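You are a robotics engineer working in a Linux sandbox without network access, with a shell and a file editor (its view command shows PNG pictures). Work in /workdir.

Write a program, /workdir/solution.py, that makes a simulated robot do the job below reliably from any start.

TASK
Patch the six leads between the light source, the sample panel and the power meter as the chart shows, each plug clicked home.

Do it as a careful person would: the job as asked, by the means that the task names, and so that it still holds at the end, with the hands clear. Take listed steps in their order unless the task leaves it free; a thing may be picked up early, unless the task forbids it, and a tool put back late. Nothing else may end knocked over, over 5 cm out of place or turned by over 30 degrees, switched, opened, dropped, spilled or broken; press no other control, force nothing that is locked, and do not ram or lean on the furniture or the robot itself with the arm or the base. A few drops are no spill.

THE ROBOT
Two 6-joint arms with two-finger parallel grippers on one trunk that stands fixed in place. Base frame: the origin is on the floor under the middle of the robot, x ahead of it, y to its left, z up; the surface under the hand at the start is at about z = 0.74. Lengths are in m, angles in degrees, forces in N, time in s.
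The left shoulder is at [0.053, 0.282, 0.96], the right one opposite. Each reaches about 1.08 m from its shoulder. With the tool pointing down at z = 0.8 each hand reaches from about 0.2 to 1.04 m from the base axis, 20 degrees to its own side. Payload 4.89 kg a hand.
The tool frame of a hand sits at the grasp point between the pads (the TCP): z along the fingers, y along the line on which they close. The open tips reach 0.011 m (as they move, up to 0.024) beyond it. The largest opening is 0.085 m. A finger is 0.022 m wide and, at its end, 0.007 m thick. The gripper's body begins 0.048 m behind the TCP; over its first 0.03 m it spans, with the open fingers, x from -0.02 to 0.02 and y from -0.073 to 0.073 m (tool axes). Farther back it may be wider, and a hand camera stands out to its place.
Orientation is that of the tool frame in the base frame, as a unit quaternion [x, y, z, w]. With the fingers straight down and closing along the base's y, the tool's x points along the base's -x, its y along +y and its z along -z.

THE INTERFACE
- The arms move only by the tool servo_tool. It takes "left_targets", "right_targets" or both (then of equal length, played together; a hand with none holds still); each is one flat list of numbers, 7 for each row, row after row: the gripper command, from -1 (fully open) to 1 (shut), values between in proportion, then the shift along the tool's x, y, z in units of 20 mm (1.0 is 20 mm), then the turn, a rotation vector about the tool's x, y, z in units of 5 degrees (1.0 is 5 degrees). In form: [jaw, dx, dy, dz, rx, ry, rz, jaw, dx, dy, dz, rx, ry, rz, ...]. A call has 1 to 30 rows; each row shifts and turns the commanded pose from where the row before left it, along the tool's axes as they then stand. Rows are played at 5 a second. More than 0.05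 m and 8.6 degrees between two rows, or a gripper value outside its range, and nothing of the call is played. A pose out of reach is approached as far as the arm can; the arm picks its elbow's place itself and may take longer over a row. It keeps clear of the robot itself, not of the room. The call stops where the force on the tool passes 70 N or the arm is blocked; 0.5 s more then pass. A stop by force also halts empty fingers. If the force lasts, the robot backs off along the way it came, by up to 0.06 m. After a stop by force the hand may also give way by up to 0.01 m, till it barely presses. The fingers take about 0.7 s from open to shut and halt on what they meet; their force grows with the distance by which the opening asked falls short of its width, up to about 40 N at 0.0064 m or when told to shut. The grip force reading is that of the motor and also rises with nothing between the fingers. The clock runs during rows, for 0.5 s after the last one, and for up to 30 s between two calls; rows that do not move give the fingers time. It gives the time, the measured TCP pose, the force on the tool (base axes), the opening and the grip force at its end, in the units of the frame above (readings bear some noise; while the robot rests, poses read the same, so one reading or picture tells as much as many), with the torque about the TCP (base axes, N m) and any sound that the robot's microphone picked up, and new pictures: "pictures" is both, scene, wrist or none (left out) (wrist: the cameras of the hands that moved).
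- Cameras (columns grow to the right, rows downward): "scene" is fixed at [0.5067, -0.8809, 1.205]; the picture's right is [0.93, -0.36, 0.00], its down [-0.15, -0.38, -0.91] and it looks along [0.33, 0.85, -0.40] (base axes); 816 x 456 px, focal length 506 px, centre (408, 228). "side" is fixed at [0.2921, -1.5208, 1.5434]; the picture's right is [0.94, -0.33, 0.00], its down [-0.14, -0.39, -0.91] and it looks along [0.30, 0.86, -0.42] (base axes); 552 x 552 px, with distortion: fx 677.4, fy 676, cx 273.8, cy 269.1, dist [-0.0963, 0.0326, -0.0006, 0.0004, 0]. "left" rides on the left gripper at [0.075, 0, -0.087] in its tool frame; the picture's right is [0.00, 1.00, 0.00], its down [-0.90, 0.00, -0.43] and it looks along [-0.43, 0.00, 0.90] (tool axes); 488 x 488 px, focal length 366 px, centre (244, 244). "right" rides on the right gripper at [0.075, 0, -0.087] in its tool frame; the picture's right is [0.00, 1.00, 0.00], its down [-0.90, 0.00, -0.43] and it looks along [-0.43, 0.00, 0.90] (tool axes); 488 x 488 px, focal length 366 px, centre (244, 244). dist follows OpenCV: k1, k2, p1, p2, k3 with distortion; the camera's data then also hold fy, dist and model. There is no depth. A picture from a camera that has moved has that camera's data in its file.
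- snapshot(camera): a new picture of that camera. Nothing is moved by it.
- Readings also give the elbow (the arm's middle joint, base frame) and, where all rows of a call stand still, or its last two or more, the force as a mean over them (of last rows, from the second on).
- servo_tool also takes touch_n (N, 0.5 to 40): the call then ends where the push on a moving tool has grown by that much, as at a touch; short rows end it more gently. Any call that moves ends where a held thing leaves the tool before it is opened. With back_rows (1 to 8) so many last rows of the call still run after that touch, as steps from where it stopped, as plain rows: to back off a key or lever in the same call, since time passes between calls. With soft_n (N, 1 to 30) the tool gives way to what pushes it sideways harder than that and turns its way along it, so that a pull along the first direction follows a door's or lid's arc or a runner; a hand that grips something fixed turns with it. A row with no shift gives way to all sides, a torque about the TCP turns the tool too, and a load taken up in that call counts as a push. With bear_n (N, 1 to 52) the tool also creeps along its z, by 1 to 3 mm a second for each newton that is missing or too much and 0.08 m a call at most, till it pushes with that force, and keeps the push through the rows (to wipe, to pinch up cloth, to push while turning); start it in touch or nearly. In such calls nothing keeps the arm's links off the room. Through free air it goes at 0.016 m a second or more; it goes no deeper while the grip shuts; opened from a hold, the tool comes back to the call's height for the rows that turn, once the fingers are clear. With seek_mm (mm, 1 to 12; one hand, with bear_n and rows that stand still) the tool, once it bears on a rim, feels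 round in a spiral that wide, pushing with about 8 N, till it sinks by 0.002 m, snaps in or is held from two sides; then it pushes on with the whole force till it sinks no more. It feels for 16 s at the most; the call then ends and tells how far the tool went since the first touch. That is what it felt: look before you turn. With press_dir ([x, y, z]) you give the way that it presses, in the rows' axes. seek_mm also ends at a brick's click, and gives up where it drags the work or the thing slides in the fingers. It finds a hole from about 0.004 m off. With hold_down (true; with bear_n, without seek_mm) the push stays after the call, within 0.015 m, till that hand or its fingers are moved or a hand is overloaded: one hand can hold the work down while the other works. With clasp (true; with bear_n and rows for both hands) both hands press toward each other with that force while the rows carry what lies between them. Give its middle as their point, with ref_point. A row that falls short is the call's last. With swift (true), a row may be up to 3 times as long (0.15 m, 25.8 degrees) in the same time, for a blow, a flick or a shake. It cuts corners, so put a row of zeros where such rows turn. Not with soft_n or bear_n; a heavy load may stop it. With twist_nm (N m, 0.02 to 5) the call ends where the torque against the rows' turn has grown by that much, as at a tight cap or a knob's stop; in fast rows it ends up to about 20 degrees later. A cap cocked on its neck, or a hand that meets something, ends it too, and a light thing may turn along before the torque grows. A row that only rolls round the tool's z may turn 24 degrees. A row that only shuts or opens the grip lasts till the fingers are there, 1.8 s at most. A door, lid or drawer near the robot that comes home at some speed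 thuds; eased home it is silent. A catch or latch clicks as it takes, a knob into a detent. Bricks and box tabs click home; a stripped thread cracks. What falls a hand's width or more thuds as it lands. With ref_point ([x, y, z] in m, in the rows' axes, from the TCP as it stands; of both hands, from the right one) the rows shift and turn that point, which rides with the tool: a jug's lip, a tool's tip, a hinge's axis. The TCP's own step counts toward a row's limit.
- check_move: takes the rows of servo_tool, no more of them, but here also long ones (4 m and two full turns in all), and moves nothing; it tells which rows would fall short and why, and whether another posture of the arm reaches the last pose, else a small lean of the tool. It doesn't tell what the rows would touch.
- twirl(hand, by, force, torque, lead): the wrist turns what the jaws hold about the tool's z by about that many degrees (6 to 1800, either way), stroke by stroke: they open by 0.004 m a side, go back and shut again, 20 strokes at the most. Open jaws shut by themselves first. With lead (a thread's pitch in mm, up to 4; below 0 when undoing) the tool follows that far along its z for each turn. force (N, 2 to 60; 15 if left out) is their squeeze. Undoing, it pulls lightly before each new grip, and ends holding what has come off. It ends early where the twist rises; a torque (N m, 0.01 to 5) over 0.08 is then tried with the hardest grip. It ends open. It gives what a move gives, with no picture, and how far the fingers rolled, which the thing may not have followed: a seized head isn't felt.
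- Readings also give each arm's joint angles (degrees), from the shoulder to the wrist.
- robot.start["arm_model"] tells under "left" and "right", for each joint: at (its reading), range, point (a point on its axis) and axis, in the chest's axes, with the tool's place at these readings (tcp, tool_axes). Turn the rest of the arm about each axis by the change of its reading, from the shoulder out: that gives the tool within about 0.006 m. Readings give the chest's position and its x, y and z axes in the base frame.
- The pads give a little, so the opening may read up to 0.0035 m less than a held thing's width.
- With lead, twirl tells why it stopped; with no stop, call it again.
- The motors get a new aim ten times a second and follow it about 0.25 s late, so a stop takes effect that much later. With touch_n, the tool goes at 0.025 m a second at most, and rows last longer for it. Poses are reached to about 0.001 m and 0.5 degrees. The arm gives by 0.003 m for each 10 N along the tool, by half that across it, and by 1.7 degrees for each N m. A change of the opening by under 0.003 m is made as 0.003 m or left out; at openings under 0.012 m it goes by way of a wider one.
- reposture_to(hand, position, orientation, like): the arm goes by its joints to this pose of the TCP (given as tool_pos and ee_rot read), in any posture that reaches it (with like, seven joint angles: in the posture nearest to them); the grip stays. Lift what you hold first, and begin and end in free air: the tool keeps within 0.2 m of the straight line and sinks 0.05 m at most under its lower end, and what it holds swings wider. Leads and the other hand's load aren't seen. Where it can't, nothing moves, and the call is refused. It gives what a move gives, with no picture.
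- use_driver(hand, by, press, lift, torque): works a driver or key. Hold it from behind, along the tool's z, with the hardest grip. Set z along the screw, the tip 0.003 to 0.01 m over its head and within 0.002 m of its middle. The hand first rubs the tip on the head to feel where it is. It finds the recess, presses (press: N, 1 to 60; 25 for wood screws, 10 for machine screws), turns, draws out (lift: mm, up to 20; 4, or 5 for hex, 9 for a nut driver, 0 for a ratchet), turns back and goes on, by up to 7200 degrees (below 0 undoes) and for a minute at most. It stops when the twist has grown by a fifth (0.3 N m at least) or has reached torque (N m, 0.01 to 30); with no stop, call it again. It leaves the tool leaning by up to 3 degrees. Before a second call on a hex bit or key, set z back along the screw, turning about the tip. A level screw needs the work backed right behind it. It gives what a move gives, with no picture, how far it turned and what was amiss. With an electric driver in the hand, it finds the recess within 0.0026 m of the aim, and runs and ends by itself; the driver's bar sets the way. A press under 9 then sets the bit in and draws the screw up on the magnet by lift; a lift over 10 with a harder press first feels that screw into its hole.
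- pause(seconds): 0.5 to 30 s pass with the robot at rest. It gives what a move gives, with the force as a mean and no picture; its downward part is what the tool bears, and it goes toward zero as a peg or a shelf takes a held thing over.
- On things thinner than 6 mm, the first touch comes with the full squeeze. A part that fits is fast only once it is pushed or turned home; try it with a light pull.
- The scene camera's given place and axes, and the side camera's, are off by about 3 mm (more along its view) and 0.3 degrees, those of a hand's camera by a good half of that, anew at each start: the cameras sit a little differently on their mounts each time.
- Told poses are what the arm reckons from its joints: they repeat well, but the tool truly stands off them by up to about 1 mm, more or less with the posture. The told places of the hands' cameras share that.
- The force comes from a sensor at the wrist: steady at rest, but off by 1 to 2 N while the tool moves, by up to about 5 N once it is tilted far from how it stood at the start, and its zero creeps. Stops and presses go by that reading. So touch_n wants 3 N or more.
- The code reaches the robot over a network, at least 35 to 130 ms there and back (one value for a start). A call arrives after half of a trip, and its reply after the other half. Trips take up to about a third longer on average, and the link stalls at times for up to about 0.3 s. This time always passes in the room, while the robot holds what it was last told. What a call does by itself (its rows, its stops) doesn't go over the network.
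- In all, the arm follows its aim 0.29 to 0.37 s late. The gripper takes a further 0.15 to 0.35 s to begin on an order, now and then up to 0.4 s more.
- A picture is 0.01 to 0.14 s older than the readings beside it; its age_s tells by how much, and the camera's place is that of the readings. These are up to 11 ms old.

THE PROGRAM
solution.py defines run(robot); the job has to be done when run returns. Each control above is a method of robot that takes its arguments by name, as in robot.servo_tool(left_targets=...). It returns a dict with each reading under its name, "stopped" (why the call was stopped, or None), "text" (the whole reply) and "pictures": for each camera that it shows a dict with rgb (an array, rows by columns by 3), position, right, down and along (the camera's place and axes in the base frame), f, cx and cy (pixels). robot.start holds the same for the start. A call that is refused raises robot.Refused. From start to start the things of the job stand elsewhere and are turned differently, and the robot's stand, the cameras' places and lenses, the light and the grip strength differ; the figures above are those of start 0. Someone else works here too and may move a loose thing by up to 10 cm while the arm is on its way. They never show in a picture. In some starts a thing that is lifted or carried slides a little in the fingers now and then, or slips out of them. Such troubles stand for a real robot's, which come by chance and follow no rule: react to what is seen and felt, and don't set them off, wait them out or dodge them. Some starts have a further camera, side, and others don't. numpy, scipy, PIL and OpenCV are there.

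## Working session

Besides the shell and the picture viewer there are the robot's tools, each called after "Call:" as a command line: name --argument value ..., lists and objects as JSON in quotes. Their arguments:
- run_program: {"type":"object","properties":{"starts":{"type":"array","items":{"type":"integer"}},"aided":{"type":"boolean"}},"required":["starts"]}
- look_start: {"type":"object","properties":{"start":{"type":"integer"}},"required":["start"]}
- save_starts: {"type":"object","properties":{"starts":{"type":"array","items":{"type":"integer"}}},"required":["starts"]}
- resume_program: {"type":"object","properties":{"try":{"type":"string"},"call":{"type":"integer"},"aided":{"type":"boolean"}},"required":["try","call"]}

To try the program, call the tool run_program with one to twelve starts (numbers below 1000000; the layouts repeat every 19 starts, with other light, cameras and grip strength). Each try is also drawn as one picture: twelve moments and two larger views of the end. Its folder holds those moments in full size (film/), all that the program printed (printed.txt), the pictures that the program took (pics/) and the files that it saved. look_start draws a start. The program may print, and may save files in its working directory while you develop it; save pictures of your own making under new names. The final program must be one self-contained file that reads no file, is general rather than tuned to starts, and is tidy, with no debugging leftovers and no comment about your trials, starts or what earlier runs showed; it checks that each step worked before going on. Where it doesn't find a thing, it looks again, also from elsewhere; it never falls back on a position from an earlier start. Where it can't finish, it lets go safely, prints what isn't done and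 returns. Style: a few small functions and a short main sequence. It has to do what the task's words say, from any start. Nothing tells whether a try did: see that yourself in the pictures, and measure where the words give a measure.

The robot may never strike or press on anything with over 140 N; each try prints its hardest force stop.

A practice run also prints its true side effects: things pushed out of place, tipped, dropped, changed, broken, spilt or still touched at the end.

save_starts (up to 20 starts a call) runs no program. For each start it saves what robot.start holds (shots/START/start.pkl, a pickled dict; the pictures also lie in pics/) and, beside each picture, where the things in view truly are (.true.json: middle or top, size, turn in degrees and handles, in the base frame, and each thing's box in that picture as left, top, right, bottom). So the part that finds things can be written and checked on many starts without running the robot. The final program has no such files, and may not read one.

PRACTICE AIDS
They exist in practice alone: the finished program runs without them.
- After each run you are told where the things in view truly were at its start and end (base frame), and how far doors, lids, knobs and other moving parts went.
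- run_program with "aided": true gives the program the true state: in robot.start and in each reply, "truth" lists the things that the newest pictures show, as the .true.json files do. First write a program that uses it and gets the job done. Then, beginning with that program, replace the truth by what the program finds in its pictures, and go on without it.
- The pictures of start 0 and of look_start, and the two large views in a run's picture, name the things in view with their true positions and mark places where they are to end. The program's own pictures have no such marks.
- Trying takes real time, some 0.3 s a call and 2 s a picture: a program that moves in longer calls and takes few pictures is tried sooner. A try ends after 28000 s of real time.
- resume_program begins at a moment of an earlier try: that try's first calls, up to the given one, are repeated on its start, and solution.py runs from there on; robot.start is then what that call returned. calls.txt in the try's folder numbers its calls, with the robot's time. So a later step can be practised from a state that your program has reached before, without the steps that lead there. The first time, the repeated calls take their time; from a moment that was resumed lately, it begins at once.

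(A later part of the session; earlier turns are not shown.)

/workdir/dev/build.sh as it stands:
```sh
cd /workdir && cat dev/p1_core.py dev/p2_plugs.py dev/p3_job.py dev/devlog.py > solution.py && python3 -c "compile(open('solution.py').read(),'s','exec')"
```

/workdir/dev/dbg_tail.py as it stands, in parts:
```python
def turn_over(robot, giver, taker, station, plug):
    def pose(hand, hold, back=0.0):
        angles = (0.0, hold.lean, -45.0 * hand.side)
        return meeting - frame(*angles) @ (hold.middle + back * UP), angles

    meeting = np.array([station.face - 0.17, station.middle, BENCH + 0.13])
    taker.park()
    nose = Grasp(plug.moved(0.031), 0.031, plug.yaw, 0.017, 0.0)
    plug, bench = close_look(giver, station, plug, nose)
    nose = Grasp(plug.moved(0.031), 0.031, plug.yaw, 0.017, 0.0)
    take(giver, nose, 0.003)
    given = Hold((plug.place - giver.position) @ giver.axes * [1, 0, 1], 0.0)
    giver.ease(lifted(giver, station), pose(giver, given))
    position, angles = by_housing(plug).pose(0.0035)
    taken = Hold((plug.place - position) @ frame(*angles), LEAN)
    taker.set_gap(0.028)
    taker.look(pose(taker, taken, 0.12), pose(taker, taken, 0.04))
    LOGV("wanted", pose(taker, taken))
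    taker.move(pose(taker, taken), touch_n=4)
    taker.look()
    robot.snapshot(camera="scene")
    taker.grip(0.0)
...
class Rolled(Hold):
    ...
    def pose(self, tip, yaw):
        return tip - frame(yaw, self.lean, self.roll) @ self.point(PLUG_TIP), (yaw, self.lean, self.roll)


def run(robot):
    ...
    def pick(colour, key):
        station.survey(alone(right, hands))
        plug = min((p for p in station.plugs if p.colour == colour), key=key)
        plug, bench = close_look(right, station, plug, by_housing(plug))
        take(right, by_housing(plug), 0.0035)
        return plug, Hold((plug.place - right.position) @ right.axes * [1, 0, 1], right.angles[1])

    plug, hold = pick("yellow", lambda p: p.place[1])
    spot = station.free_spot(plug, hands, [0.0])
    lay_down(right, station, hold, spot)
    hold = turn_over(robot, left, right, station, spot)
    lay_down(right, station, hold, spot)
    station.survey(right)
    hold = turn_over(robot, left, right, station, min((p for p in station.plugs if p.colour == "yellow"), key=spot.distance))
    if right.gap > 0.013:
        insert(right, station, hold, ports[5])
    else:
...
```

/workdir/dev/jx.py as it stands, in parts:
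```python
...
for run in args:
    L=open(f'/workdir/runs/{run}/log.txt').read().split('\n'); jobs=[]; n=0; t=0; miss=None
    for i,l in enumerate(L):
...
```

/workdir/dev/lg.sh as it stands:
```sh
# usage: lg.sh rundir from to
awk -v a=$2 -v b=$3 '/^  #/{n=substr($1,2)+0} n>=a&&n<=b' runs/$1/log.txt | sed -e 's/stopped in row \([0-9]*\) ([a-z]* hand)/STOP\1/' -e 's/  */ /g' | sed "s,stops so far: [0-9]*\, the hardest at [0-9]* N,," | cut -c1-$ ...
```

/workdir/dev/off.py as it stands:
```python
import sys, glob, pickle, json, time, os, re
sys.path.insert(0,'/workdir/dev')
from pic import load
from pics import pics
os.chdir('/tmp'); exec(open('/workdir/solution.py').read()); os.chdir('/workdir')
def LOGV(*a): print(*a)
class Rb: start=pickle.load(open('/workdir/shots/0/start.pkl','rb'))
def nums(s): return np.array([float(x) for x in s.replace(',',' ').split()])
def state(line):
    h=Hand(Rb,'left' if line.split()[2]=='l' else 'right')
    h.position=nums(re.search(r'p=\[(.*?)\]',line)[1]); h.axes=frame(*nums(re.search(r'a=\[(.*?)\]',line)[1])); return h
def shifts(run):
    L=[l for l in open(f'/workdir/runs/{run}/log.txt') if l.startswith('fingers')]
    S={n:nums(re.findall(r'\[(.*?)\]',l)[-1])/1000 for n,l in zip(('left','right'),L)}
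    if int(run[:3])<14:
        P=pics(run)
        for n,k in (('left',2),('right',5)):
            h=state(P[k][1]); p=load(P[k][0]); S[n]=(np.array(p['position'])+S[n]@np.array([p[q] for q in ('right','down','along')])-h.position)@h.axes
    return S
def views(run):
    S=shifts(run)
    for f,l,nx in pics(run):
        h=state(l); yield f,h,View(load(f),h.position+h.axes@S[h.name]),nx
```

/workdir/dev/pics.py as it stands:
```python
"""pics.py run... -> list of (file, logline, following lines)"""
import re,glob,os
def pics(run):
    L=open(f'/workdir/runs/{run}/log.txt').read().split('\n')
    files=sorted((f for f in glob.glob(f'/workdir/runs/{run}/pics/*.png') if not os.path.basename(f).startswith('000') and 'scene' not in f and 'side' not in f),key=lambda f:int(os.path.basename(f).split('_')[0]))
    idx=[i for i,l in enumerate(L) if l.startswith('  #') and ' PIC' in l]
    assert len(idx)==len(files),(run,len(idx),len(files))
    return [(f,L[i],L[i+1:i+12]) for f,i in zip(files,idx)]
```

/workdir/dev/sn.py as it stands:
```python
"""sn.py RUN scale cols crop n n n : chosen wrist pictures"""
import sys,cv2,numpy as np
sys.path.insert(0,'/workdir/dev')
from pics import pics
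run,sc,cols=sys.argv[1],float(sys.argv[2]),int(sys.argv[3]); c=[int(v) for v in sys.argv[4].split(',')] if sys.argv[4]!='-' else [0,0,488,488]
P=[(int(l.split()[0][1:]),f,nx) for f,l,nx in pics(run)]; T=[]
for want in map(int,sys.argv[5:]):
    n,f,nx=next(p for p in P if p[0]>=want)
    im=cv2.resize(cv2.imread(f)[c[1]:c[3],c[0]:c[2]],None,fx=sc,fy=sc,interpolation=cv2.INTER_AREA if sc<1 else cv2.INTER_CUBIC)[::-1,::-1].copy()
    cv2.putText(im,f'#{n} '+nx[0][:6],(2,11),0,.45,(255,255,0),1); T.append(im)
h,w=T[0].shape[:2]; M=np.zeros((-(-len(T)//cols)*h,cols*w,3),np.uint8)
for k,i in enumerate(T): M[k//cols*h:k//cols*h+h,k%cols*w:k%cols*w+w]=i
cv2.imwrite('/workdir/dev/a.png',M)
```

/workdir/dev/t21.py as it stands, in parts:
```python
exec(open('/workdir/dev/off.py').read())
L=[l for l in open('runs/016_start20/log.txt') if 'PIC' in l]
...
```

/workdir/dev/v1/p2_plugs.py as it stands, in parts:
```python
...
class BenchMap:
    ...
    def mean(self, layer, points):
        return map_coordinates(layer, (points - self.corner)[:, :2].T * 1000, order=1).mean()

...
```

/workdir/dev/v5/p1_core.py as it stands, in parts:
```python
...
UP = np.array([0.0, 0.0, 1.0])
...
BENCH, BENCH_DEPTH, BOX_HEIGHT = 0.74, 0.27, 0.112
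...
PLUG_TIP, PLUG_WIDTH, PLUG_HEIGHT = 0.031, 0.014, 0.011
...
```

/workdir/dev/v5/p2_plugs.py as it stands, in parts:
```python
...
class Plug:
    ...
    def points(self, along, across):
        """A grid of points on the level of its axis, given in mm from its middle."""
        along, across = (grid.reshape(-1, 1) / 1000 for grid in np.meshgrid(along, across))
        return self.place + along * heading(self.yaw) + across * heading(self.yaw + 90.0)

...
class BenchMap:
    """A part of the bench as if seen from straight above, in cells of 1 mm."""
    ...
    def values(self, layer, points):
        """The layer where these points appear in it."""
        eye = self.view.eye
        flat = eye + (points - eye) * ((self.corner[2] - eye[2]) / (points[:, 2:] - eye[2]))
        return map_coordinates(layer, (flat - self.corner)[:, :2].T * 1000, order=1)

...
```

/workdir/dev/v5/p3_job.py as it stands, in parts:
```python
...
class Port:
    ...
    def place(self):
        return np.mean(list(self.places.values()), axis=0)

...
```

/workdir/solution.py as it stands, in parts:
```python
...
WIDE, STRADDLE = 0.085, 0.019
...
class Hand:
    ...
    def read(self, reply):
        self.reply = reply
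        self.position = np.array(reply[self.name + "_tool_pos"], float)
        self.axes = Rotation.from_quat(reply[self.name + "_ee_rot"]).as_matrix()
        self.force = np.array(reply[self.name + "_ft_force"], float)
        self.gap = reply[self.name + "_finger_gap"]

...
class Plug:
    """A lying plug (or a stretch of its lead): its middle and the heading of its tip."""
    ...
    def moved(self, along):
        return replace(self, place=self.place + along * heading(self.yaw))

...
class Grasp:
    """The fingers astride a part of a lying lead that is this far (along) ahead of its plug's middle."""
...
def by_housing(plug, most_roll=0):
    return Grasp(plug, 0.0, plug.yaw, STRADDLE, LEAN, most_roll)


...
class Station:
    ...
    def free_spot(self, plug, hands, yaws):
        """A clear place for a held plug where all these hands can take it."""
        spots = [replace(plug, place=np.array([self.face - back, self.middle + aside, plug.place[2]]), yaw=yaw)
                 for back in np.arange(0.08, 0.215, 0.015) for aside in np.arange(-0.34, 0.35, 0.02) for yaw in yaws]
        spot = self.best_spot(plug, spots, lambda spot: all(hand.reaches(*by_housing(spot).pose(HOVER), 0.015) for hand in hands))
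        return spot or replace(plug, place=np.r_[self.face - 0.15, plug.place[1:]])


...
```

```bash
cd /workdir; grep -B2 "left the tool" runs/0*/log.txt | grep -v '^--' | sed -e 's/  */ /g' | cut -c1-175
```

```text
runs/012_start12/log.txt- #30 t=71.0 r n=3 p=[ 0.8746 -0.0401 0.81 ] a=[-0.1 9.8 0.4] f=[-2.2 -0.3 0.9] g=14.4 {'bear_n': 10, 'seek_mm': 4} the right tool went since the first
runs/012_start12/log.txt-sought 6.1
runs/012_start12/log.txt: #31 t=72.5 r n=16 p=[ 0.8578 -0.0707 0.9072] a=[-0.2 9.3 0.4] f=[-0.8 0.7 0.6] g=0.0 stopped in row 3 (right hand): the held thing left the tool; the
runs/012_start17/log.txt- #17 t=35.3 r n=1 p=[ 0.873 -0.3134 0.7671] a=[-74.1 0.3 33.2] f=[-0.5 -2.7 3.6] g=0.0 
runs/012_start17/log.txt-gap 0.0
runs/012_start17/log.txt: #18 t=36.3 r n=12 p=[ 0.8636 -0.3119 0.7675] a=[-75.2 -0. 32.8] f=[ 0. -2.6 -0.2] g=0.0 {'touch_n': 12} stopped in row 3 (right hand): the held thing
runs/012_start3/log.txt- #19 t=44.2 l n=16 p=[0.8247 0.1555 0.8088] a=[ 0.2 10.4 -0.2] f=[-5.2 0.1 1.4] g=14.4 {'touch_n': 12} 
runs/012_start3/log.txt-fed 5.6
runs/012_start3/log.txt: #20 t=45.7 l n=10 p=[0.8032 0.1801 0.9117] a=[ 0.2 10.2 -0.2] f=[ 0.3 -0.6 1.7] g=0.0 stopped in row 3 (left hand): the held thing left the tool; the 
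runs/012_start6/log.txt- #30 t=72.5 r n=3 p=[ 0.877 -0.5069 0.8102] a=[-0.6 7.7 -0.6] f=[-1. 0.1 -0.3] g=14.4 {'bear_n': 10, 'seek_mm': 4} the right tool went since the first 
runs/012_start6/log.txt-sought 7.8
runs/012_start6/log.txt: #31 t=74.1 r n=9 p=[ 0.8558 -0.5123 0.9078] a=[-0.7 7.2 -0.6] f=[ 0.3 -0.5 0.2] g=0.0 stopped in row 3 (right hand): the held thing left the tool; the
runs/013_start17/log.txt- #17 t=35.0 r n=1 p=[ 0.8638 -0.2568 0.7694] a=[-76.6 0.1 24.3] f=[-1.4 0.1 5.6] g=0.0 
runs/013_start17/log.txt-gap 0.0
runs/013_start17/log.txt: #18 t=36.2 r n=11 p=[ 0.8491 -0.2571 0.7689] a=[-78.2 -0.1 23.9] f=[-0.2 -1.3 -0.1] g=0.0 {'touch_n': 12} stopped in row 4 (right hand): the held thi
runs/013_start17/log.txt- #27 t=55.3 r n=1 p=[ 0.8717 -0.3113 0.7666] a=[-81.5 -0.1 26.7] f=[-0.6 -1.4 2.9] g=13.6 PIC 
runs/013_start17/log.txt-astride
runs/013_start17/log.txt: #28 t=57.1 r n=1 p=[ 0.872 -0.3119 0.7685] a=[-81.5 -0.1 26.7] f=[-0.1 -2. 1.9] g=0.0 stopped in row 1 (right hand): the held thing left the tool; th
runs/013_start17/log.txt:interrupted stopped in row 1 (right hand): the held thing left the tool; the commanded pose is now the measured one
runs/013_start17/log.txt- #49 t=99.9 r n=1 p=[ 0.868 -0.2547 0.7689] a=[-83.5 0.3 26.9] f=[-0.2 -1. 4.9] g=0.0 
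runs/013_start17/log.txt-gap 0.0
runs/013_start17/log.txt: #50 t=101.0 r n=11 p=[ 0.8555 -0.2563 0.7694] a=[-83.4 -0.2 27.1] f=[ 0.2 -2.3 -0.1] g=0.0 {'touch_n': 12} stopped in row 3 (right hand): the held th
runs/013_start17/log.txt- #122 t=255.9 r n=1 p=[ 0.8724 -0.3104 0.7689] a=[-84.4 0. 27.3] f=[-0.7 -3.4 6.9] g=0.0 
runs/013_start17/log.txt-gap 0.0
runs/013_start17/log.txt: #123 t=256.9 r n=12 p=[ 0.8635 -0.3119 0.769 ] a=[-85.1 -0.2 26.9] f=[-0.2 -0.9 0.2] g=0.0 {'touch_n': 12} stopped in row 3 (right hand): the held th
runs/013_start17/log.txt- #133 t=275.7 r n=1 p=[ 0.8725 -0.3108 0.7687] a=[-84. -0.1 27. ] f=[-1.4 -3.9 6.3] g=0.0 
runs/013_start17/log.txt-gap 0.0
runs/013_start17/log.txt: #134 t=276.7 r n=11 p=[ 0.862 -0.3087 0.7674] a=[-83.9 -0.1 26.8] f=[ 1.4 -2.1 0.7] g=0.0 {'touch_n': 12} stopped in row 3 (right hand): the held thi
runs/013_start17/log.txt- #144 t=296.0 r n=1 p=[ 0.8722 -0.3099 0.7691] a=[-83.7 -0.3 26.9] f=[-1.7 -3.6 5.8] g=0.0 
runs/013_start17/log.txt-gap 0.0
runs/013_start17/log.txt: #145 t=297.1 r n=11 p=[ 0.8615 -0.3121 0.7684] a=[-83.4 0.3 26.9] f=[ 0.5 -1.8 0.2] g=0.0 {'touch_n': 12} stopped in row 3 (right hand): the held thi
runs/013_start17/log.txt- #155 t=316.3 r n=1 p=[ 0.8652 -0.2528 0.7689] a=[-85. -0. 27.1] f=[-0.9 -0.8 6. ] g=0.0 
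runs/013_start17/log.txt-gap 0.0
runs/013_start17/log.txt: #156 t=317.4 r n=12 p=[ 0.8531 -0.2583 0.7681] a=[-85. -0.1 27. ] f=[-0.2 -0.9 0.2] g=0.0 {'touch_n': 12} stopped in row 4 (right hand): the held thi
runs/013_start17/log.txt- #260 t=531.7 r n=1 p=[ 0.87 -0.3094 0.7668] a=[-84. 0.1 27. ] f=[-0.4 -3.4 3.1] g=13.9 PIC 
runs/013_start17/log.txt-astride
runs/013_start17/log.txt: #261 t=532.9 r n=1 p=[ 0.8705 -0.3089 0.7658] a=[-84.5 -0. 27. ] f=[-0.3 -1.4 1. ] g=0.0 stopped in row 1 (right hand): the held thing left the tool;
runs/013_start17/log.txt:interrupted stopped in row 1 (right hand): the held thing left the tool; the commanded pose is now the measured one
runs/013_start17/log.txt- #333 t=684.9 r n=1 p=[ 0.8349 -0.3418 0.7678] a=[ 51.6 0.2 -21.2] f=[-1.2 -0.8 4.4] g=7.7 
runs/013_start17/log.txt-gap 7.7
runs/013_start17/log.txt: #334 t=686.4 r n=7 p=[ 0.817 -0.3341 0.7677] a=[ 51.8 -0.5 -21. ] f=[ 0.4 -1.8 0.2] g=0.0 {'touch_n': 12} stopped in row 5 (right hand): the held thi
runs/014_start14/log.txt-gap 14.4
runs/014_start14/log.txt-relay
runs/014_start14/log.txt: #194 t=531.0 r n=7 p=[ 0.7536 -0.2078 0.8297] a=[61.7 10.2 0.1] f=[ 0.3 0.1 -0.4] g=0.0 {'touch_n': 8.0} stopped in row 3 (right hand): the held thin
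runs/014_start14/log.txt:snag stopped in row 3 (right hand): the held thing left the tool; the commanded pose is now the measured one
runs/014_start14/log.txt:interrupted stopped in row 3 (right hand): the held thing left the tool; the commanded pose is now the measured one
runs/014_start16/log.txt- #15 t=32.5 r n=1 p=[ 0.6756 -0.2956 0.7688] a=[45.7 10.4 -0. ] f=[-0.2 0. -0.2] g=14.4 
runs/014_start16/log.txt-gap 14.4
runs/014_start16/log.txt: #16 t=35.4 r n=9 p=[ 0.6752 -0.2955 0.8272] a=[45.7 10.4 -0. ] f=[ 0.1 0. -0.4] g=0.0 {'touch_n': 8.0} stopped in row 2 (right hand): the held thing 
runs/014_start16/log.txt:snag stopped in row 2 (right hand): the held thing left the tool; the commanded pose is now the measured one
runs/014_start16/log.txt:interrupted stopped in row 2 (right hand): the held thing left the tool; the commanded pose is now the measured one
runs/017_start41/log.txt-gap 15.1
runs/017_start41/log.txt-relay
runs/017_start41/log.txt: #50 t=130.5 r n=3 p=[ 0.7979 -0.3983 0.7918] a=[ 76.2 9.9 -15.5] f=[ 0.9 0. -0.1] g=0.0 {'touch_n': 9.0} stopped in row 1 (right hand): the held thin
runs/017_start41/log.txt:snag stopped in row 1 (right hand): the held thing left the tool; the commanded pose is now the measured one
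runs/017_start41/log.txt:interrupted stopped in row 1 (right hand): the held thing left the tool; the commanded pose is now the measured one
runs/017_start46/log.txt- #116 t=311.2 r n=1 p=[ 0.7775 -0.0559 0.7686] a=[-64. 10.4 0.1] f=[-0.2 -0.7 2.7] g=14.0 
runs/017_start46/log.txt-gap 14.0
runs/017_start46/log.txt: #117 t=315.1 r n=3 p=[ 0.7781 -0.0577 0.8348] a=[-63.8 9.4 0.2] f=[ 1.3 -0.4 -7.4] g=14.4 {'touch_n': 9.0} stopped in row 3 (right hand): the held th
runs/017_start46/log.txt:snag stopped in row 3 (right hand): the held thing left the tool; the commanded pose is now the measured one
runs/017_start47/log.txt-gap 14.7
runs/017_start47/log.txt-relay
runs/017_start47/log.txt: #436 t=1130.1 r n=3 p=[ 0.6688 -0.139 0.8001] a=[-115.1 10.1 0.3] f=[-0.3 0.8 0.6] g=0.0 {'touch_n': 9.0} stopped in row 2 (right hand): the held thi
runs/017_start47/log.txt:snag stopped in row 2 (right hand): the held thing left the tool; the commanded pose is now the measured one
runs/017_start47/log.txt:interrupted stopped in row 2 (right hand): the held thing left the tool; the commanded pose is now the measured one
runs/018_start0/log.txt- #28 t=70.2 l n=1 p=[ 0.8268 -0.0197 0.7665] a=[-1.8 -0. 0. ] f=[ 0. -0.8 0. ] g=11.5 
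runs/018_start0/log.txt-gap 11.5
runs/018_start0/log.txt: #29 t=73.4 l n=3 p=[ 0.8268 -0.0194 0.8319] a=[-1.8 -0. 0. ] f=[-0.2 -0.2 -0.2] g=0.0 {'touch_n': 9.0} stopped in row 3 (left hand): the held thing le
```

```bash
cd /workdir; python3 - <<'E'
s=open('dev/dbg_tail.py').read()
s=s.replace("Grasp(plug.moved(0.031), 0.031, plug.yaw, 0.017, 0.0)","Grasp(plug.moved(0.02), 0.02, plug.yaw, STRADDLE, 0.0)")
s=s.replace("by_housing(plug).pose(0.0035)","by_housing(plug.moved(-0.007)).pose(0.0025)")
s=s.replace("spot = station.free_spot(plug, hands, [0.0])","spot = Plug('yellow', np.array([0.76, 0.0, 0.7455]), -30.0)")
open('dev/dbg_tail.py','w').write(s)
E
sh dev/build.sh; cat dev/dbg_tail.py >> solution.py
```

```text
(no output)
```

Call:
run_program --starts '[0]' --aided true

```text
start 0: the program ran to its end; ended at 341 s after 131 calls; force stops 0; side effects: none; picture: runs/019_start0/film.png
truly, at the start (base frame, m): yellow test lead middle [0.669, 0.237, 0.742]; yellow test plug middle [0.682, 0.036, 0.745], turned -172.0 degrees; yellow test plug middle [0.705, 0.105, 0.745], turned -172.0 degrees; orange test lead middle [0.804, -0.302, 0.743]; orange test plug middle [0.814, -0.108, 0.745], turned -8.0 degrees; orange test plug middle [0.837, -0.177, 0.745], turned -8.0 degrees; purple test lead middle [0.878, 0.256, 0.742]; purple test plug middle [0.831, 0.064, 0.745], turned 170.0 degrees; purple test plug middle [0.874, 0.123, 0.745], turned 170.0 degrees; green test lead middle [0.789, -0.448, 0.742]; green test plug middle [0.751, -0.252, 0.745], turned 7.0 degrees; green test plug middle [0.791, -0.313, 0.745], turned 7.0 degrees; red test lead middle [0.76, 0.072, 0.742]; red test plug middle [0.69, -0.115, 0.745], turned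 164.0 degrees; red test plug middle [0.739, -0.061, 0.745], turned 164.0 degrees; blue test lead middle [0.672, -0.422, 0.742]
truly, at the end (base frame, m): yellow test lead middle [0.66, -0.022, 0.729]; yellow test plug middle [0.885, -0.078, 0.786], turned 90.0 degrees; yellow test plug middle [0.69, 0.1, 0.745], turned -109.0 degrees; orange test lead middle [0.796, -0.302, 0.743]; orange test plug middle [0.814, -0.108, 0.745], turned -8.0 degrees; orange test plug middle [0.837, -0.177, 0.745], turned -9.0 degrees; purple test lead middle [0.878, 0.256, 0.742]; purple test plug middle [0.831, 0.064, 0.745], turned 170.0 degrees; purple test plug middle [0.874, 0.123, 0.745], turned 170.0 degrees; green test lead middle [0.78, -0.437, 0.744]; green test plug middle [0.751, -0.252, 0.745], turned 7.0 degrees; green test plug middle [0.872, -0.362, 0.75], turned -94.0 degrees; red test lead middle [0.76, 0.073, 0.742]; red test plug middle [0.69, -0.115, 0.745], turned 164.0 degrees; red test plug middle [0.74, -0.059, 0.745], turned 164.0 degrees; blue test lead middle [0.758, -0.357, 0.75]
blue 5.0 0.011401187652172547 snap 0.0147
blue 10.0 0.02060082068395379  0.0152
green -15.0 -0.00029086815419823237  0.0145
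```

```bash
cd /workdir; sh dev/lg.sh 019_start0 24 131 190 | grep -v '^ [A-Z0-9]' | grep -v '^survey' | sed -e "s/{'touch_n': /T/" | awk '/^ #/{n=substr($1,2)+0} (n<45||(n>52&&n<76)||(n>82&&n<90)||(n>98&&n<108)||n>116)'; python3 dev/sn.py 019_start0 0.8 4 44,60,444,420 31 33 35 39 57 60 62 66; ls runs/019_start0/pics/*scene*png
```

```text
 #24 t=63.4 l n=15 p=[ 0.7591 -0.0002 0.8318] a=[-30. 0.1 0.1] f=[ 0.3 -0.5 0.3] g=19.1 PIC 
close (0.7627,0.0002,-27.2,0.81,False)
 #25 t=64.8 l n=3 p=[ 0.7807 -0.0086 0.784 ] a=[-27.5 -0.1 0.1] f=[ 0.5 -0.4 0.3] g=19.1 
 #26 t=66.6 l n=1 p=[ 0.7803 -0.0097 0.7644] a=[-27. -0.1 0.1] f=[ 0.6 -0.3 1.2] g=19.1 T4} STOP1: TOUCH 
touch 0.7
 #27 t=67.4 l n=1 p=[ 0.7807 -0.0086 0.7666] a=[-27. -0.1 0.1] f=[ 0.4 -0.9 -0.2] g=19.1 
 #28 t=68.7 l n=1 p=[ 0.7806 -0.0086 0.7666] a=[-27. -0.1 0.1] f=[ 0.3 -0.8 -0.3] g=14.5 
gap 14.5
 #29 t=72.7 l n=3 p=[ 0.7803 -0.0076 0.8501] a=[-27. -0.1 0.1] f=[ 0.4 -0.5 -0.2] g=14.5 T9.0} 
 #30 t=76.9 l n=9 p=[ 0.7542 -0.0851 0.8852] a=[ -0.5 0.1 -45.2] f=[-0.2 0.6 -0.7] g=14.5 T9.0} 
 #31 t=80.2 r n=13 p=[ 0.7162 -0.144 0.9122] a=[-0.2 9.7 44.7] f=[-3.1 2.9 -4.4] g=28.3 PIC 
wanted (array([ 0.7235, -0.1161, 0.8857]), (0.0, 10.0, 45.0))
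 #32 t=82.5 r n=1 p=[ 0.7236 -0.1157 0.8854] a=[-0.2 9.7 45.1] f=[-2.6 3.8 -4.3] g=28.3 T4} 
 #33 t=83.5 r n=2 p=[ 0.7237 -0.1159 0.8856] a=[-0.1 9.9 45.2] f=[-2.6 3.4 -4.1] g=28.3 PIC 
 #34 t=85.0 r n=1 p=[ 0.7237 -0.1159 0.8858] a=[-0.5 9.6 45.2] f=[-2.6 3.5 -3.8] g=10.8 
 #35 t=86.0 r n=2 p=[ 0.7237 -0.1159 0.8858] a=[-0.5 9.6 45.2] f=[-2.7 3.3 -4. ] g=10.8 PIC 
 #36 t=87.5 l n=1 p=[ 0.7539 -0.0859 0.8849] a=[ -0.7 0.4 -45. ] f=[-0.5 0.8 -0.6] g=17.3 
 #37 t=88.6 l n=2 p=[ 0.7542 -0.0283 0.9414] a=[ 0. 0.2 -45. ] f=[-0.8 0.5 -0.5] g=17.3 
 #38 t=91.8 l n=12 p=[0.5814 0.4212 1.029 ] a=[ 0. -0.2 -0.2] f=[ 0.6 -0.8 -0.1] g=17.3 
 #39 t=93.7 r n=6 p=[ 0.7239 -0.1004 0.8923] a=[ 0.2 10.4 -0.2] f=[-1.3 -0.7 -0.1] g=10.8 T9.0} 
 #40 t=94.7 r n=2 p=[ 0.7241 -0.1002 0.8923] a=[ 0.3 10.3 -0.1] f=[-0.9 -0.2 -0.6] g=10.8 PIC 
 #41 t=97.1 r n=2 p=[ 0.7241 -0.1007 0.8501] a=[ 0.3 10.3 -0.1] f=[-0.7 0.2 0.4] g=10.8 T9.0} 
 #42 t=102.2 r n=4 p=[0.75 0.0064 0.8471] a=[-29.9 10. 0.2] f=[-0.8 -0.3 0.1] g=10.8 T9.0} 
 #43 t=105.5 r n=2 p=[0.7503 0.0046 0.7815] a=[-29.9 10. 0.2] f=[-0.1 -0.1 1.1] g=10.8 T9.0} 
 #44 t=107.0 r n=1 p=[0.7509 0.0058 0.7715] a=[-30.4 10.2 -0.2] f=[-0.2 0.5 1.9] g=10.8 T3} STOP1: TOUCH 
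 #53 t=130.3 l n=1 p=[ 0.78 -0.0072 0.7663] a=[-23.9 -0.2 0.1] f=[ 0.2 -0.7 0.6] g=20.5 
 #54 t=131.6 l n=1 p=[ 0.78 -0.0072 0.7664] a=[-23.9 -0.2 0.1] f=[ 0.1 -0.6 0.6] g=10.8 
gap 10.8
 #55 t=135.6 l n=3 p=[ 0.78 -0.0073 0.8505] a=[-23.9 -0.1 0.1] f=[ 0.6 -0.4 -0.5] g=10.8 T9.0} 
 #56 t=139.9 l n=9 p=[ 0.7547 -0.0855 0.8852] a=[ 0.2 -0.1 -45.3] f=[ 0. 0.5 -0.6] g=10.8 T9.0} 
 #57 t=143.1 r n=13 p=[ 0.7204 -0.1442 0.9138] a=[-0.6 9.9 44.9] f=[-2.4 3.2 -4.6] g=28.1 PIC 
wanted (array([ 0.7235, -0.1161, 0.8857]), (0.0, 10.0, 45.0))
 #58 t=145.4 r n=1 p=[ 0.7241 -0.1165 0.8853] a=[ 0.1 10.1 45.2] f=[-2.3 2.9 -4.6] g=28.1 T4} 
 #59 t=146.5 r n=2 p=[ 0.7242 -0.1166 0.8855] a=[-0.1 10. 45.1] f=[-2.5 3.4 -4.6] g=28.1 PIC 
 #60 t=148.1 r n=1 p=[ 0.7236 -0.1156 0.8867] a=[ 0.1 10. 45.4] f=[-4.6 5.3 -2.7] g=14.5 
 #61 t=149.2 r n=2 p=[ 0.7236 -0.1157 0.8867] a=[ 0.1 10. 45.4] f=[-4.5 5.2 -2.5] g=14.5 PIC 
 #62 t=150.3 l n=1 p=[ 0.7541 -0.0856 0.8847] a=[ 0. 0.2 -45.2] f=[-0.4 0.1 -0.3] g=16.3 
 #63 t=151.4 l n=2 p=[ 0.7554 -0.0288 0.9418] a=[ 0. -0.4 -45. ] f=[ 0.5 -0.2 -0.3] g=16.3 
 #64 t=154.7 l n=12 p=[0.5791 0.4199 1.0292] a=[-0. 0.1 -0.2] f=[-0.1 -0.4 0.2] g=16.3 
 #65 t=156.6 r n=6 p=[ 0.724 -0.1013 0.8915] a=[ 0.1 10. -0.2] f=[-0.4 0.2 -0.4] g=14.5 T9.0} 
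 #66 t=157.7 r n=2 p=[ 0.7237 -0.1013 0.8912] a=[-0. 10. -0.1] f=[-0.6 0.2 -0.1] g=14.5 PIC 
 #67 t=160.0 r n=2 p=[ 0.7238 -0.1011 0.8502] a=[-0. 10. -0.1] f=[-0.5 0.3 0.1] g=14.5 T9.0} 
 #68 t=164.2 r n=3 p=[ 0.8073 -0.0787 0.8478] a=[-0. 10. -0.2] f=[-0.7 0.1 -0.2] g=14.5 T9.0} 
 #69 t=166.1 r n=1 p=[ 0.8338 -0.078 0.8286] a=[-0.1 10.1 0.4] f=[-0.7 0.5 0.1] g=14.5 T9.0} 
 #70 t=167.2 r n=2 p=[ 0.8336 -0.0779 0.8285] a=[-0.1 10.1 0.4] f=[-0.5 0.3 -0.2] g=14.5 PIC 
hold yellow [298.6 353.7] [-2.41 -1.191 -0.2172] [0.277 0.2772] foreign 0.000 blunt 0.00
 #71 t=171.2 r n=16 p=[ 0.8715 -0.0783 0.8091] a=[-0.1 9.6 -0.3] f=[-4.1 -0.9 -0.6] g=14.5 T12} 
fed 5.9
 #72 t=172.6 r n=4 p=[ 0.878 -0.0783 0.8093] a=[-0. 9.1 -0.3] f=[-18.7 -3.6 2.3] g=14.5 T40} heard: snap snap
pushed 2 IN snap 12.2
 #73 t=173.5 r n=1 p=[ 0.8779 -0.0783 0.809 ] a=[-0.1 9.6 -0.1] f=[-5.9 -2.1 0.7] g=14.5 
 #74 t=175.2 r n=1 p=[ 0.8778 -0.0783 0.809 ] a=[-0.1 9.6 -0.2] f=[-0.8 0. 0.4] g=21.2 
 #75 t=177.8 r n=2 p=[ 0.8781 -0.0779 0.8593] a=[-0.2 9.9 0.2] f=[-0.9 0.6 -0.5] g=21.2 T9.0} 
 #83 t=197.7 r n=3 p=[ 0.7069 -0.2936 0.8505] a=[82.1 10.1 0. ] f=[-0.5 0.3 -1.8] g=14.5 T9.0} 
 #84 t=202.8 r n=10 p=[ 0.8144 -0.3183 0.849 ] a=[-0. 10.1 -0.1] f=[-0.7 0.2 0.1] g=14.5 T9.0} 
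 #85 t=204.7 r n=1 p=[ 0.8393 -0.3174 0.8284] a=[-0.5 10.1 -0.1] f=[-0.8 0.1 -0.2] g=14.5 T9.0} 
 #86 t=205.8 r n=2 p=[ 0.8394 -0.3175 0.8284] a=[-0.5 10.1 -0.1] f=[-0.7 0.1 0.2] g=14.5 PIC 
hold blue [289.2 347.7] [-0.4648 -0.1813 -1.104 ] [ 0.1034 -0.0165] foreign 0.000 blunt 0.00
 #87 t=209.8 r n=16 p=[ 0.8706 -0.3203 0.8089] a=[-0.4 8.7 5. ] f=[-2. 0. -1.2] g=14.5 T12} STOP16: TOUCH 
fed 0.1
 #88 t=217.6 r n=3 p=[ 0.8776 -0.3192 0.8097] a=[-0.1 6.7 2.1] f=[-2. -0.3 -0.9] g=14.5 {'bear_n': 10, 'seek_mm': 4} the right tool went since the first touch: [0.007, 0.001, 0.0009] | STOP3
sought 6.2
 #89 t=219.2 r n=4 p=[ 0.8819 -0.3202 0.8087] a=[-0.4 7.9 4.6] f=[-20.4 0.4 3. ] g=14.5 T40} heard: snap snap
pushed X snap 11.0
 #99 t=240.5 r n=1 p=[ 0.6836 -0.2256 0.7685] a=[82. 9.7 -0.2] f=[-0.8 0.5 -0.9] g=14.5 
gap 14.5
 #100 t=244.4 r n=3 p=[ 0.6835 -0.2258 0.8497] a=[82. 9.7 -0.2] f=[-0.7 1.1 -1.6] g=14.5 T9.0} 
 #101 t=250.4 r n=10 p=[ 0.8153 -0.2104 0.8494] a=[0.3 9.4 0.3] f=[-0.1 0.1 0. ] g=14.5 T9.0} 
 #102 t=252.3 r n=1 p=[ 0.8395 -0.2102 0.8283] a=[-0.1 9.8 0.2] f=[-0.9 0.5 0.1] g=14.5 T9.0} 
 #103 t=253.4 r n=2 p=[ 0.8396 -0.2102 0.8286] a=[-0.1 9.8 0.2] f=[-0.5 0.7 0.2] g=14.5 PIC 
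hold blue [290.8 347.5] [0.3058 0.1242 0.5863] [-0.0607 0.0015] foreign 0.000 blunt 0.00
 #104 t=257.4 r n=16 p=[ 0.8697 -0.2143 0.8084] a=[-0.2 10.2 9.8] f=[-2. 0.8 -2. ] g=14.5 T12} STOP16: TOUCH 
fed 0.5
 #105 t=274.7 r n=3 p=[ 0.8725 -0.2129 0.8135] a=[-0.3 10. 5.8] f=[-8.2 -0.4 -1.3] g=14.5 {'bear_n': 10, 'seek_mm': 4} the right tool went since the first touch: [0.0027, 0.0013, 0.0052] 
sought 3.2
 #106 t=276.4 r n=5 p=[ 0.8803 -0.2147 0.8155] a=[0. 8.9 9.5] f=[-27.8 -0.5 4.5] g=15.2 T40} 
pushed 3 OUT 10.5
 #107 t=277.2 r n=1 p=[ 0.8799 -0.2146 0.8152] a=[ 0.1 10.1 9.7] f=[-8.9 -0.2 1.2] g=15.2 
 #117 t=298.2 r n=3 p=[ 0.791 -0.3169 0.7856] a=[96.8 9.9 0.1] f=[-0.6 0.4 -0.9] g=18.4 
 #118 t=300.0 r n=1 p=[ 0.7913 -0.3172 0.7652] a=[96.8 9.9 0.1] f=[-0.2 0.7 -0.1] g=18.4 T4} STOP1: TOUCH 
touch -0.1
 #119 t=300.9 r n=1 p=[ 0.7903 -0.3168 0.7681] a=[96.8 9.9 0.1] f=[-0.2 1. -1.5] g=18.4 
 #120 t=302.2 r n=1 p=[ 0.7903 -0.3168 0.7682] a=[96.8 9.9 0.1] f=[-0.2 1.1 -1.8] g=14.5 
gap 14.5
 #121 t=306.1 r n=3 p=[ 0.7905 -0.3168 0.8503] a=[96.8 9.9 0.1] f=[-0.1 0.8 -1.7] g=14.5 T9.0} 
 #122 t=309.2 r n=12 p=[ 0.8151 -0.362 0.8489] a=[-0.5 10.2 0. ] f=[ 0.3 -0.1 -0.2] g=14.5 T9.0} 
 #123 t=311.1 r n=1 p=[ 0.8398 -0.3615 0.8283] a=[-0.5 10.1 0. ] f=[-0.6 0. 0. ] g=14.5 T9.0} 
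 #124 t=312.2 r n=2 p=[ 0.8398 -0.3617 0.8285] a=[-0.5 10.1 0. ] f=[-0.3 0.2 -0.1] g=14.5 PIC 
hold green [288.8 345.6] [-0.3041 -0.1661 0.6225] [0.0015 0.0745] foreign 0.000 blunt 0.00
 #125 t=316.3 r n=17 p=[ 0.8703 -0.3562 0.8077] a=[ -0.1 10.2 -15.1] f=[ 0.3 -0.3 1.4] g=14.5 T12} STOP17: TOUCH 
fed -0.0
 #126 t=333.6 r n=3 p=[ 0.8703 -0.3583 0.8083] a=[ 0.7 9.3 -17.6] f=[-7.1 1.9 0.7] g=14.5 {'bear_n': 10, 'seek_mm': 4} the right tool went since the first touch: [-0.0002, -0.0021, 0.0003] 
sought -0.3
 #127 t=335.2 r n=1 p=[ 0.8703 -0.3581 0.8083] a=[ 0.7 9.3 -17.6] f=[0.8 0. 1.9] g=21.2 
 #128 t=337.9 r n=2 p=[ 0.8713 -0.3432 0.8578] a=[ 0.4 10.3 -18.5] f=[0.5 0.2 1.8] g=21.2 T9.0} 
 #129 t=341.2 r n=2 p=[ 0.8306 -0.344 0.9098] a=[ 0.2 9.3 -17.4] f=[0.4 0.2 2.4] g=21.2 T9.0} 
runs/019_start0/pics/000_scene.png
runs/019_start0/pics/047_scene.png
runs/019_start0/pics/082_scene.png
```

View /workdir/dev/a.png

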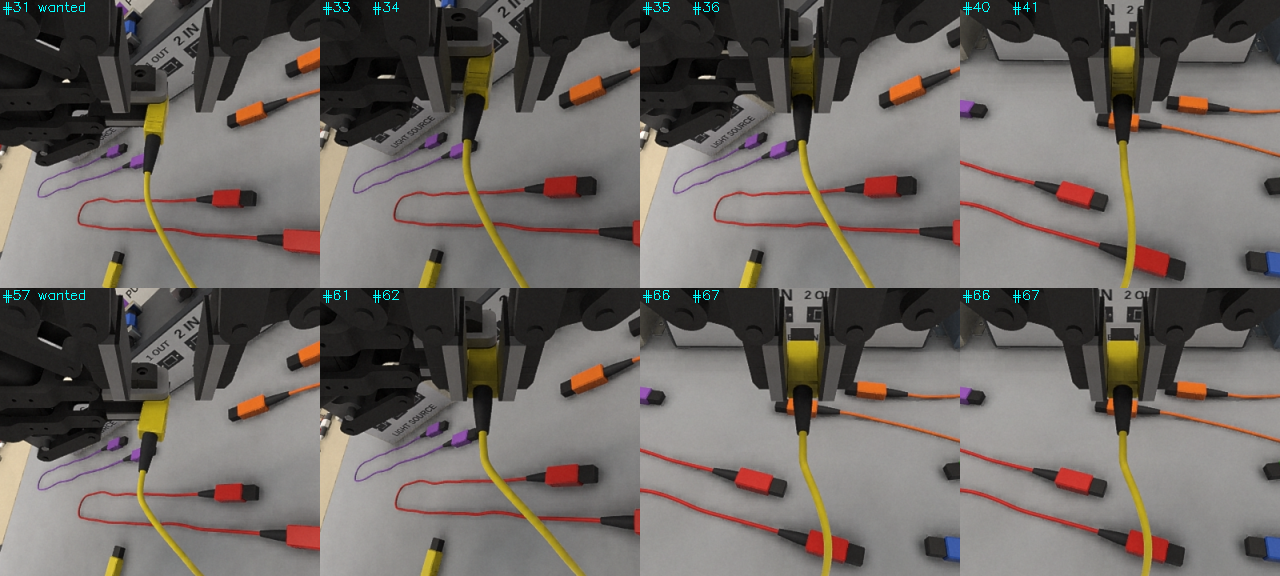

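```bash
cd /workdir; sh dev/build.sh; python3 dev/jx.py $(ls runs | grep ^017) | grep -E "seen|^==" | cut -c1-130; cat > dev/t22.py <<'E'
exec(open('/workdir/dev/off.py').read())
def own_crossing(self, plug):
    along = np.arange(-70, 50)
    sides = [self.values(self.colours[plug.colour], plug.points(along, [across]) + 0.005 * UP) for across in (-12, 12)]
    return min(side.max() for side in sides), [along[np.argmax(side)] for side in sides]
for run in sorted(os.listdir('runs')):
    if not run.startswith('017'): continue
    L=open(f'runs/{run}/log.txt').read().split('\n')
    for f,h,view,nx in views(run):
        if not nx[0].startswith('close ('): continue
        i=L.index(nx[0]); n=L[i-1].split()[0]; colour=next(l for l in L[i::-1] if l.startswith('JOB')).split()[1]
        v=nx[0].split()[1].strip('()').split(',')
        plug=Plug(colour,np.array([float(v[0]),float(v[1]),BENCH+PLUG_HEIGHT/2]),float(v[2]))
        b=BenchMap(view,plug.place[:2]-0.08,plug.place[:2]+0.08)
        s,a=own_crossing(b,plug)
        if s>0.25: print(run,n,colour,f'{s:.2f}',a,np.mean(a),v[4],[l for l in nx if l.startswith(('grasp','touch','gap'))])
E
python3 dev/t22.py
```

```text
== 017_start19: 46 jobs, t=1567.6, Not patched: B
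== 017_start20: 17 jobs, t=763.1, All six leads are patched.
== 017_start40: 22 jobs, t=888.7, All six leads are patched.
== 017_start41: 26 jobs, t=1086.5, Not patched: C
  #373 purple C r (0.73,-0.17,-50 s0.52 X) nose land8.0 [seen 0/1] inspect C 0.0 0.0 [seen 0/1] inspect C 0.0 0.0 [seen 0/1] inspe
== 017_start42: 21 jobs, t=944.4, All six leads are patched.
== 017_start43: 19 jobs, t=830.6, All six leads are patched.
== 017_start44: 24 jobs, t=885.2, All six leads are patched.
== 017_start46: 20 jobs, t=818.9, All six leads are patched.
== 017_start47: 38 jobs, t=1337.8, All six leads are patched.
== 017_start48: 15 jobs, t=693.2, All six leads are patched.
  #10 purple C l (0.81,-0.09,-73) housing/12 g15.2 relay [seen 11/12]
== 017_start50: 15 jobs, t=688.2, All six leads are patched.
== 017_start51: 44 jobs, t=1595.1, Not patched: B, 2 OUT, Z
  #374 red 2OUT r (0.77,-0.04,-23 X) boot g1.5 [seen 2/3]
  #387 red 2OUT r (0.78,-0.04,1 X) boot g8.4 thud [seen 1/3]
  #400 orange B r (0.80,-0.33,-35) nose g7.6 [seen 1/3]
  #413 orange B r (0.78,-0.35,-35) g10.6 roll [seen 1/3]
  #432 orange B r (0.78,-0.41,10) g10.6 roll [seen 1/3]
  #451 orange B r (0.79,-0.41,8) g10.6 roll [seen 1/3]
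  #470 orange B r (0.80,-0.45,-2) g10.6 roll [seen 1/3]
  #489 orange B r (0.79,-0.47,-13) g10.6 roll [seen 1/3]
  #508 orange B r (0.79,-0.45,2) boot g8.0 [seen 1/3]
  #521 orange B r (0.81,-0.44,8) g10.6 roll [seen 1/3]
  #540 orange B r (0.79,-0.47,-4) boot g8.4 [seen 1/3]
  #553 orange B r (0.81,-0.46,-2) g10.6 roll [seen 1/3]
  #572 orange B r (0.80,-0.49,-8) g11.0 roll [seen 1/3]
  #591 orange B r (0.79,-0.48,-3) nose g7.6 [seen 1/3]
  #604 orange B r (0.81,-0.49,-10) g10.6 roll [seen 1/3]
  #623 orange B r (0.79,-0.48,-2) boot g8.4 [seen 1/3]
  #636 orange B r (0.80,-0.49,-9) boot g8.4 [seen 1/3]
  #649 orange B r (0.81,-0.47,-6) g10.6 roll [seen 1/3] inspect B 0.0 0.0 inspect 2 OUT 0.0 0.0 inspect Z 0.0 0.0 [seen 1/3] inspe
017_start19 #71 purple 0.93 [np.int64(-54), np.int64(-52)] -53.0 False ['grasp 0.0 -0.0', 'touch 0.2', 'gap 14.4']
017_start19 #223 orange 0.70 [np.int64(12), np.int64(49)] 30.5 False ['grasp 0.0 0.0', 'touch -0.2', 'gap 14.4']
017_start19 #440 yellow 0.92 [np.int64(-40), np.int64(-31)] -35.5 True ['grasp -0.024 -0.0', 'touch 2.6', 'gap 7.9']
017_start19 #452 yellow 0.94 [np.int64(-49), np.int64(1)] -24.0 False ['grasp 0.0 -0.0', 'touch 1.3', 'gap 14.4']
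017_start20 #160 yellow 0.98 [np.int64(40), np.int64(48)] 44.0 False ['grasp 0.0 -0.0', 'touch 2.8', 'gap 14.3']
017_start20 #231 red 0.26 [np.int64(-36), np.int64(-15)] -25.5 True ['grasp -0.024 0.0', 'touch 3.4', 'gap 8.8']
017_start20 #256 red 0.92 [np.int64(-35), np.int64(-31)] -33.0 False ['grasp 0.0 -0.0', 'touch 0.4', 'gap 14.3']
017_start40 #40 orange 0.88 [np.int64(27), np.int64(49)] 38.0 False ['grasp 0.0 0.0', 'touch 0.9', 'gap 14.4']
017_start40 #103 blue 0.93 [np.int64(7), np.int64(-10)] -1.5 False ['grasp 0.0 0.0', 'touch 11.5']
017_start40 #161 purple 0.68 [np.int64(20), np.int64(36)] 28.0 False ['grasp -0.024 0.0', 'touch 1.4', 'gap 8.3']
017_start40 #194 purple 0.84 [np.int64(-69), np.int64(-47)] -58.0 False ['grasp 0.0 -0.0', 'touch 1.1', 'gap 14.4']
017_start40 #230 blue 0.92 [np.int64(9), np.int64(-4)] 2.5 False ['grasp -0.024 0.0', 'touch 0.9', 'gap 8.3']
017_start40 #240 blue 0.92 [np.int64(0), np.int64(-10)] -5.0 False ['grasp 0.0 0.0', 'touch 11.3']
017_start40 #247 blue 0.93 [np.int64(-3), np.int64(-11)] -7.0 False ['grasp -0.024 -0.0', 'touch 1.2', 'gap 8.3']
017_start40 #257 blue 0.91 [np.int64(-8), np.int64(-15)] -11.5 False ['grasp 0.0 0.0', 'touch 3.0', 'gap 14.4']
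017_start41 #136 orange 0.49 [np.int64(-69), np.int64(-70)] -69.5 False ['grasp 0.0 0.0', 'touch 0.2', 'gap 14.5']
017_start41 #199 purple 0.87 [np.int64(8), np.int64(-4)] 2.0 False ['grasp 0.0 -0.0', 'touch 3.5']
017_start41 #273 purple 0.92 [np.int64(-5), np.int64(-9)] -7.0 False ['grasp -0.024 -0.0', 'touch 0.4', 'gap 8.1']
017_start41 #283 purple 0.92 [np.int64(-12), np.int64(-7)] -9.5 False ['grasp 0.0 -0.0', 'touch 2.2', 'gap 14.5']
017_start41 #303 purple 0.81 [np.int64(-19), np.int64(47)] 14.0 True ['grasp 0.031 -0.0', 'touch 10.7']
017_start41 #328 purple 0.87 [np.int64(-19), np.int64(-23)] -21.0 True ['grasp -0.024 -0.0', 'touch 7.2']
017_start41 #335 purple 0.82 [np.int64(-23), np.int64(49)] 13.0 True ['grasp 0.0 -0.0', 'touch 3.1', 'gap 13.9']
017_start41 #365 purple 0.26 [np.int64(-5), np.int64(-26)] -15.5 True ['grasp -0.024 -0.0', 'touch 6.5']
017_start41 #375 purple 0.49 [np.int64(13), np.int64(-30)] -8.5 True ['grasp 0.031 -0.0', 'touch 8.0']
017_start42 #101 orange 0.42 [np.int64(49), np.int64(16)] 32.5 False ['grasp 0.0 0.0', 'touch 1.5', 'gap 14.4']
017_start42 #117 orange 0.94 [np.int64(-18), np.int64(-22)] -20.0 False ['grasp 0.0 0.0', 'touch 0.2', 'gap 14.4']
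017_start42 #131 orange 0.95 [np.int64(12), np.int64(29)] 20.5 False ['grasp 0.0 0.0', 'touch 1.0', 'gap 14.4']
017_start44 #21 red 0.72 [np.int64(23), np.int64(49)] 36.0 False ['grasp 0.0 -0.0', 'touch 0.8', 'gap 14.4']
017_start44 #197 green 0.92 [np.int64(14), np.int64(-2)] 6.0 False ['grasp 0.0 0.0', 'touch 8.4']
017_start44 #204 green 0.92 [np.int64(8), np.int64(-3)] 2.5 False ['grasp -0.024 -0.0', 'touch 0.8', 'gap 8.4']
017_start44 #214 green 0.90 [np.int64(-9), np.int64(-21)] -15.0 False ['grasp 0.0 0.0', 'touch 2.8', 'gap 14.4']
017_start44 #258 red 0.86 [np.int64(22), np.int64(-16)] 3.0 False ['grasp 0.0 -0.0', 'touch 6.8']
017_start44 #275 red 0.93 [np.int64(15), np.int64(-28)] -6.5 True ['grasp -0.024 -0.0', 'touch 8.3']
017_start44 #282 red 0.93 [np.int64(9), np.int64(-29)] -10.0 True ['grasp 0.031 -0.0', 'touch 10.9']
017_start44 #289 red 0.93 [np.int64(-1), np.int64(-32)] -16.5 True ['grasp 0.031 -0.0', 'touch 3.7', 'gap 11.6']
017_start44 #299 red 0.87 [np.int64(-61), np.int64(-55)] -58.0 True ['grasp 0.031 -0.0', 'touch 4.4', 'gap 11.6']
017_start44 #309 red 0.88 [np.int64(-63), np.int64(22)] -20.5 False ['grasp 0.0 -0.0', 'touch 4.8', 'gap 14.4']
017_start46 #159 blue 0.92 [np.int64(41), np.int64(24)] 32.5 False ['grasp 0.0 0.0', 'touch 2.8', 'gap 14.4']
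017_start47 #106 green 0.92 [np.int64(-14), np.int64(3)] -5.5 False ['grasp 0.0 -0.0', 'touch 8.1']
017_start47 #129 blue 0.63 [np.int64(-66), np.int64(-67)] -66.5 False ['grasp 0.0 -0.0', 'touch 2.5', 'gap 14.4']
017_start47 #191 red 0.95 [np.int64(6), np.int64(18)] 12.0 False ['grasp 0.0 -0.0', 'touch 1.4', 'gap 15.2']
017_start47 #205 red 0.82 [np.int64(-33), np.int64(-28)] -30.5 False ['grasp 0.0 -0.0', 'touch 0.0', 'gap 14.4']
017_start48 #105 yellow 0.95 [np.int64(31), np.int64(43)] 37.0 False ['grasp 0.0 -0.0', 'touch -0.1', 'gap 14.4']
017_start48 #204 orange 0.97 [np.int64(38), np.int64(33)] 35.5 False ['grasp 0.0 0.0', 'touch 0.5', 'gap 14.4']
017_start48 #218 orange 0.96 [np.int64(45), np.int64(45)] 45.0 False ['grasp 0.0 0.0', 'touch -0.1', 'gap 14.4']
017_start50 #21 orange 0.94 [np.int64(49), np.int64(13)] 31.0 False ['grasp 0.0 0.0', 'touch 0.4', 'gap 14.4']
017_start50 #37 orange 0.97 [np.int64(46), np.int64(47)] 46.5 False ['grasp 0.0 0.0', 'touch 0.1', 'gap 14.4']
017_start50 #84 blue 0.89 [np.int64(-43), np.int64(-65)] -54.0 False ['grasp 0.0 0.0', 'touch 0.3', 'gap 14.4']
017_start50 #222 purple 0.90 [np.int64(9), np.int64(15)] 12.0 False ['grasp -0.024 -9.0', 'touch 2.2', 'gap 7.9']
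017_start50 #232 purple 0.92 [np.int64(21), np.int64(33)] 27.0 False ['grasp 0.0 -0.0', 'touch 0.3', 'gap 14.4']
017_start51 #336 green 0.94 [np.int64(-33), np.int64(-47)] -40.0 True ['grasp 0.031 -0.0', 'touch 0.4', 'gap 11.8']
017_start51 #347 green 0.88 [np.int64(-55), np.int64(-58)] -56.5 True ['grasp 0.031 -0.0', 'touch 3.1', 'gap 11.8']
017_start51 #375 red 0.73 [np.int64(18), np.int64(-70)] -26.0 True ['grasp -0.024 -0.0', 'touch 3.2', 'gap 1.5']
```

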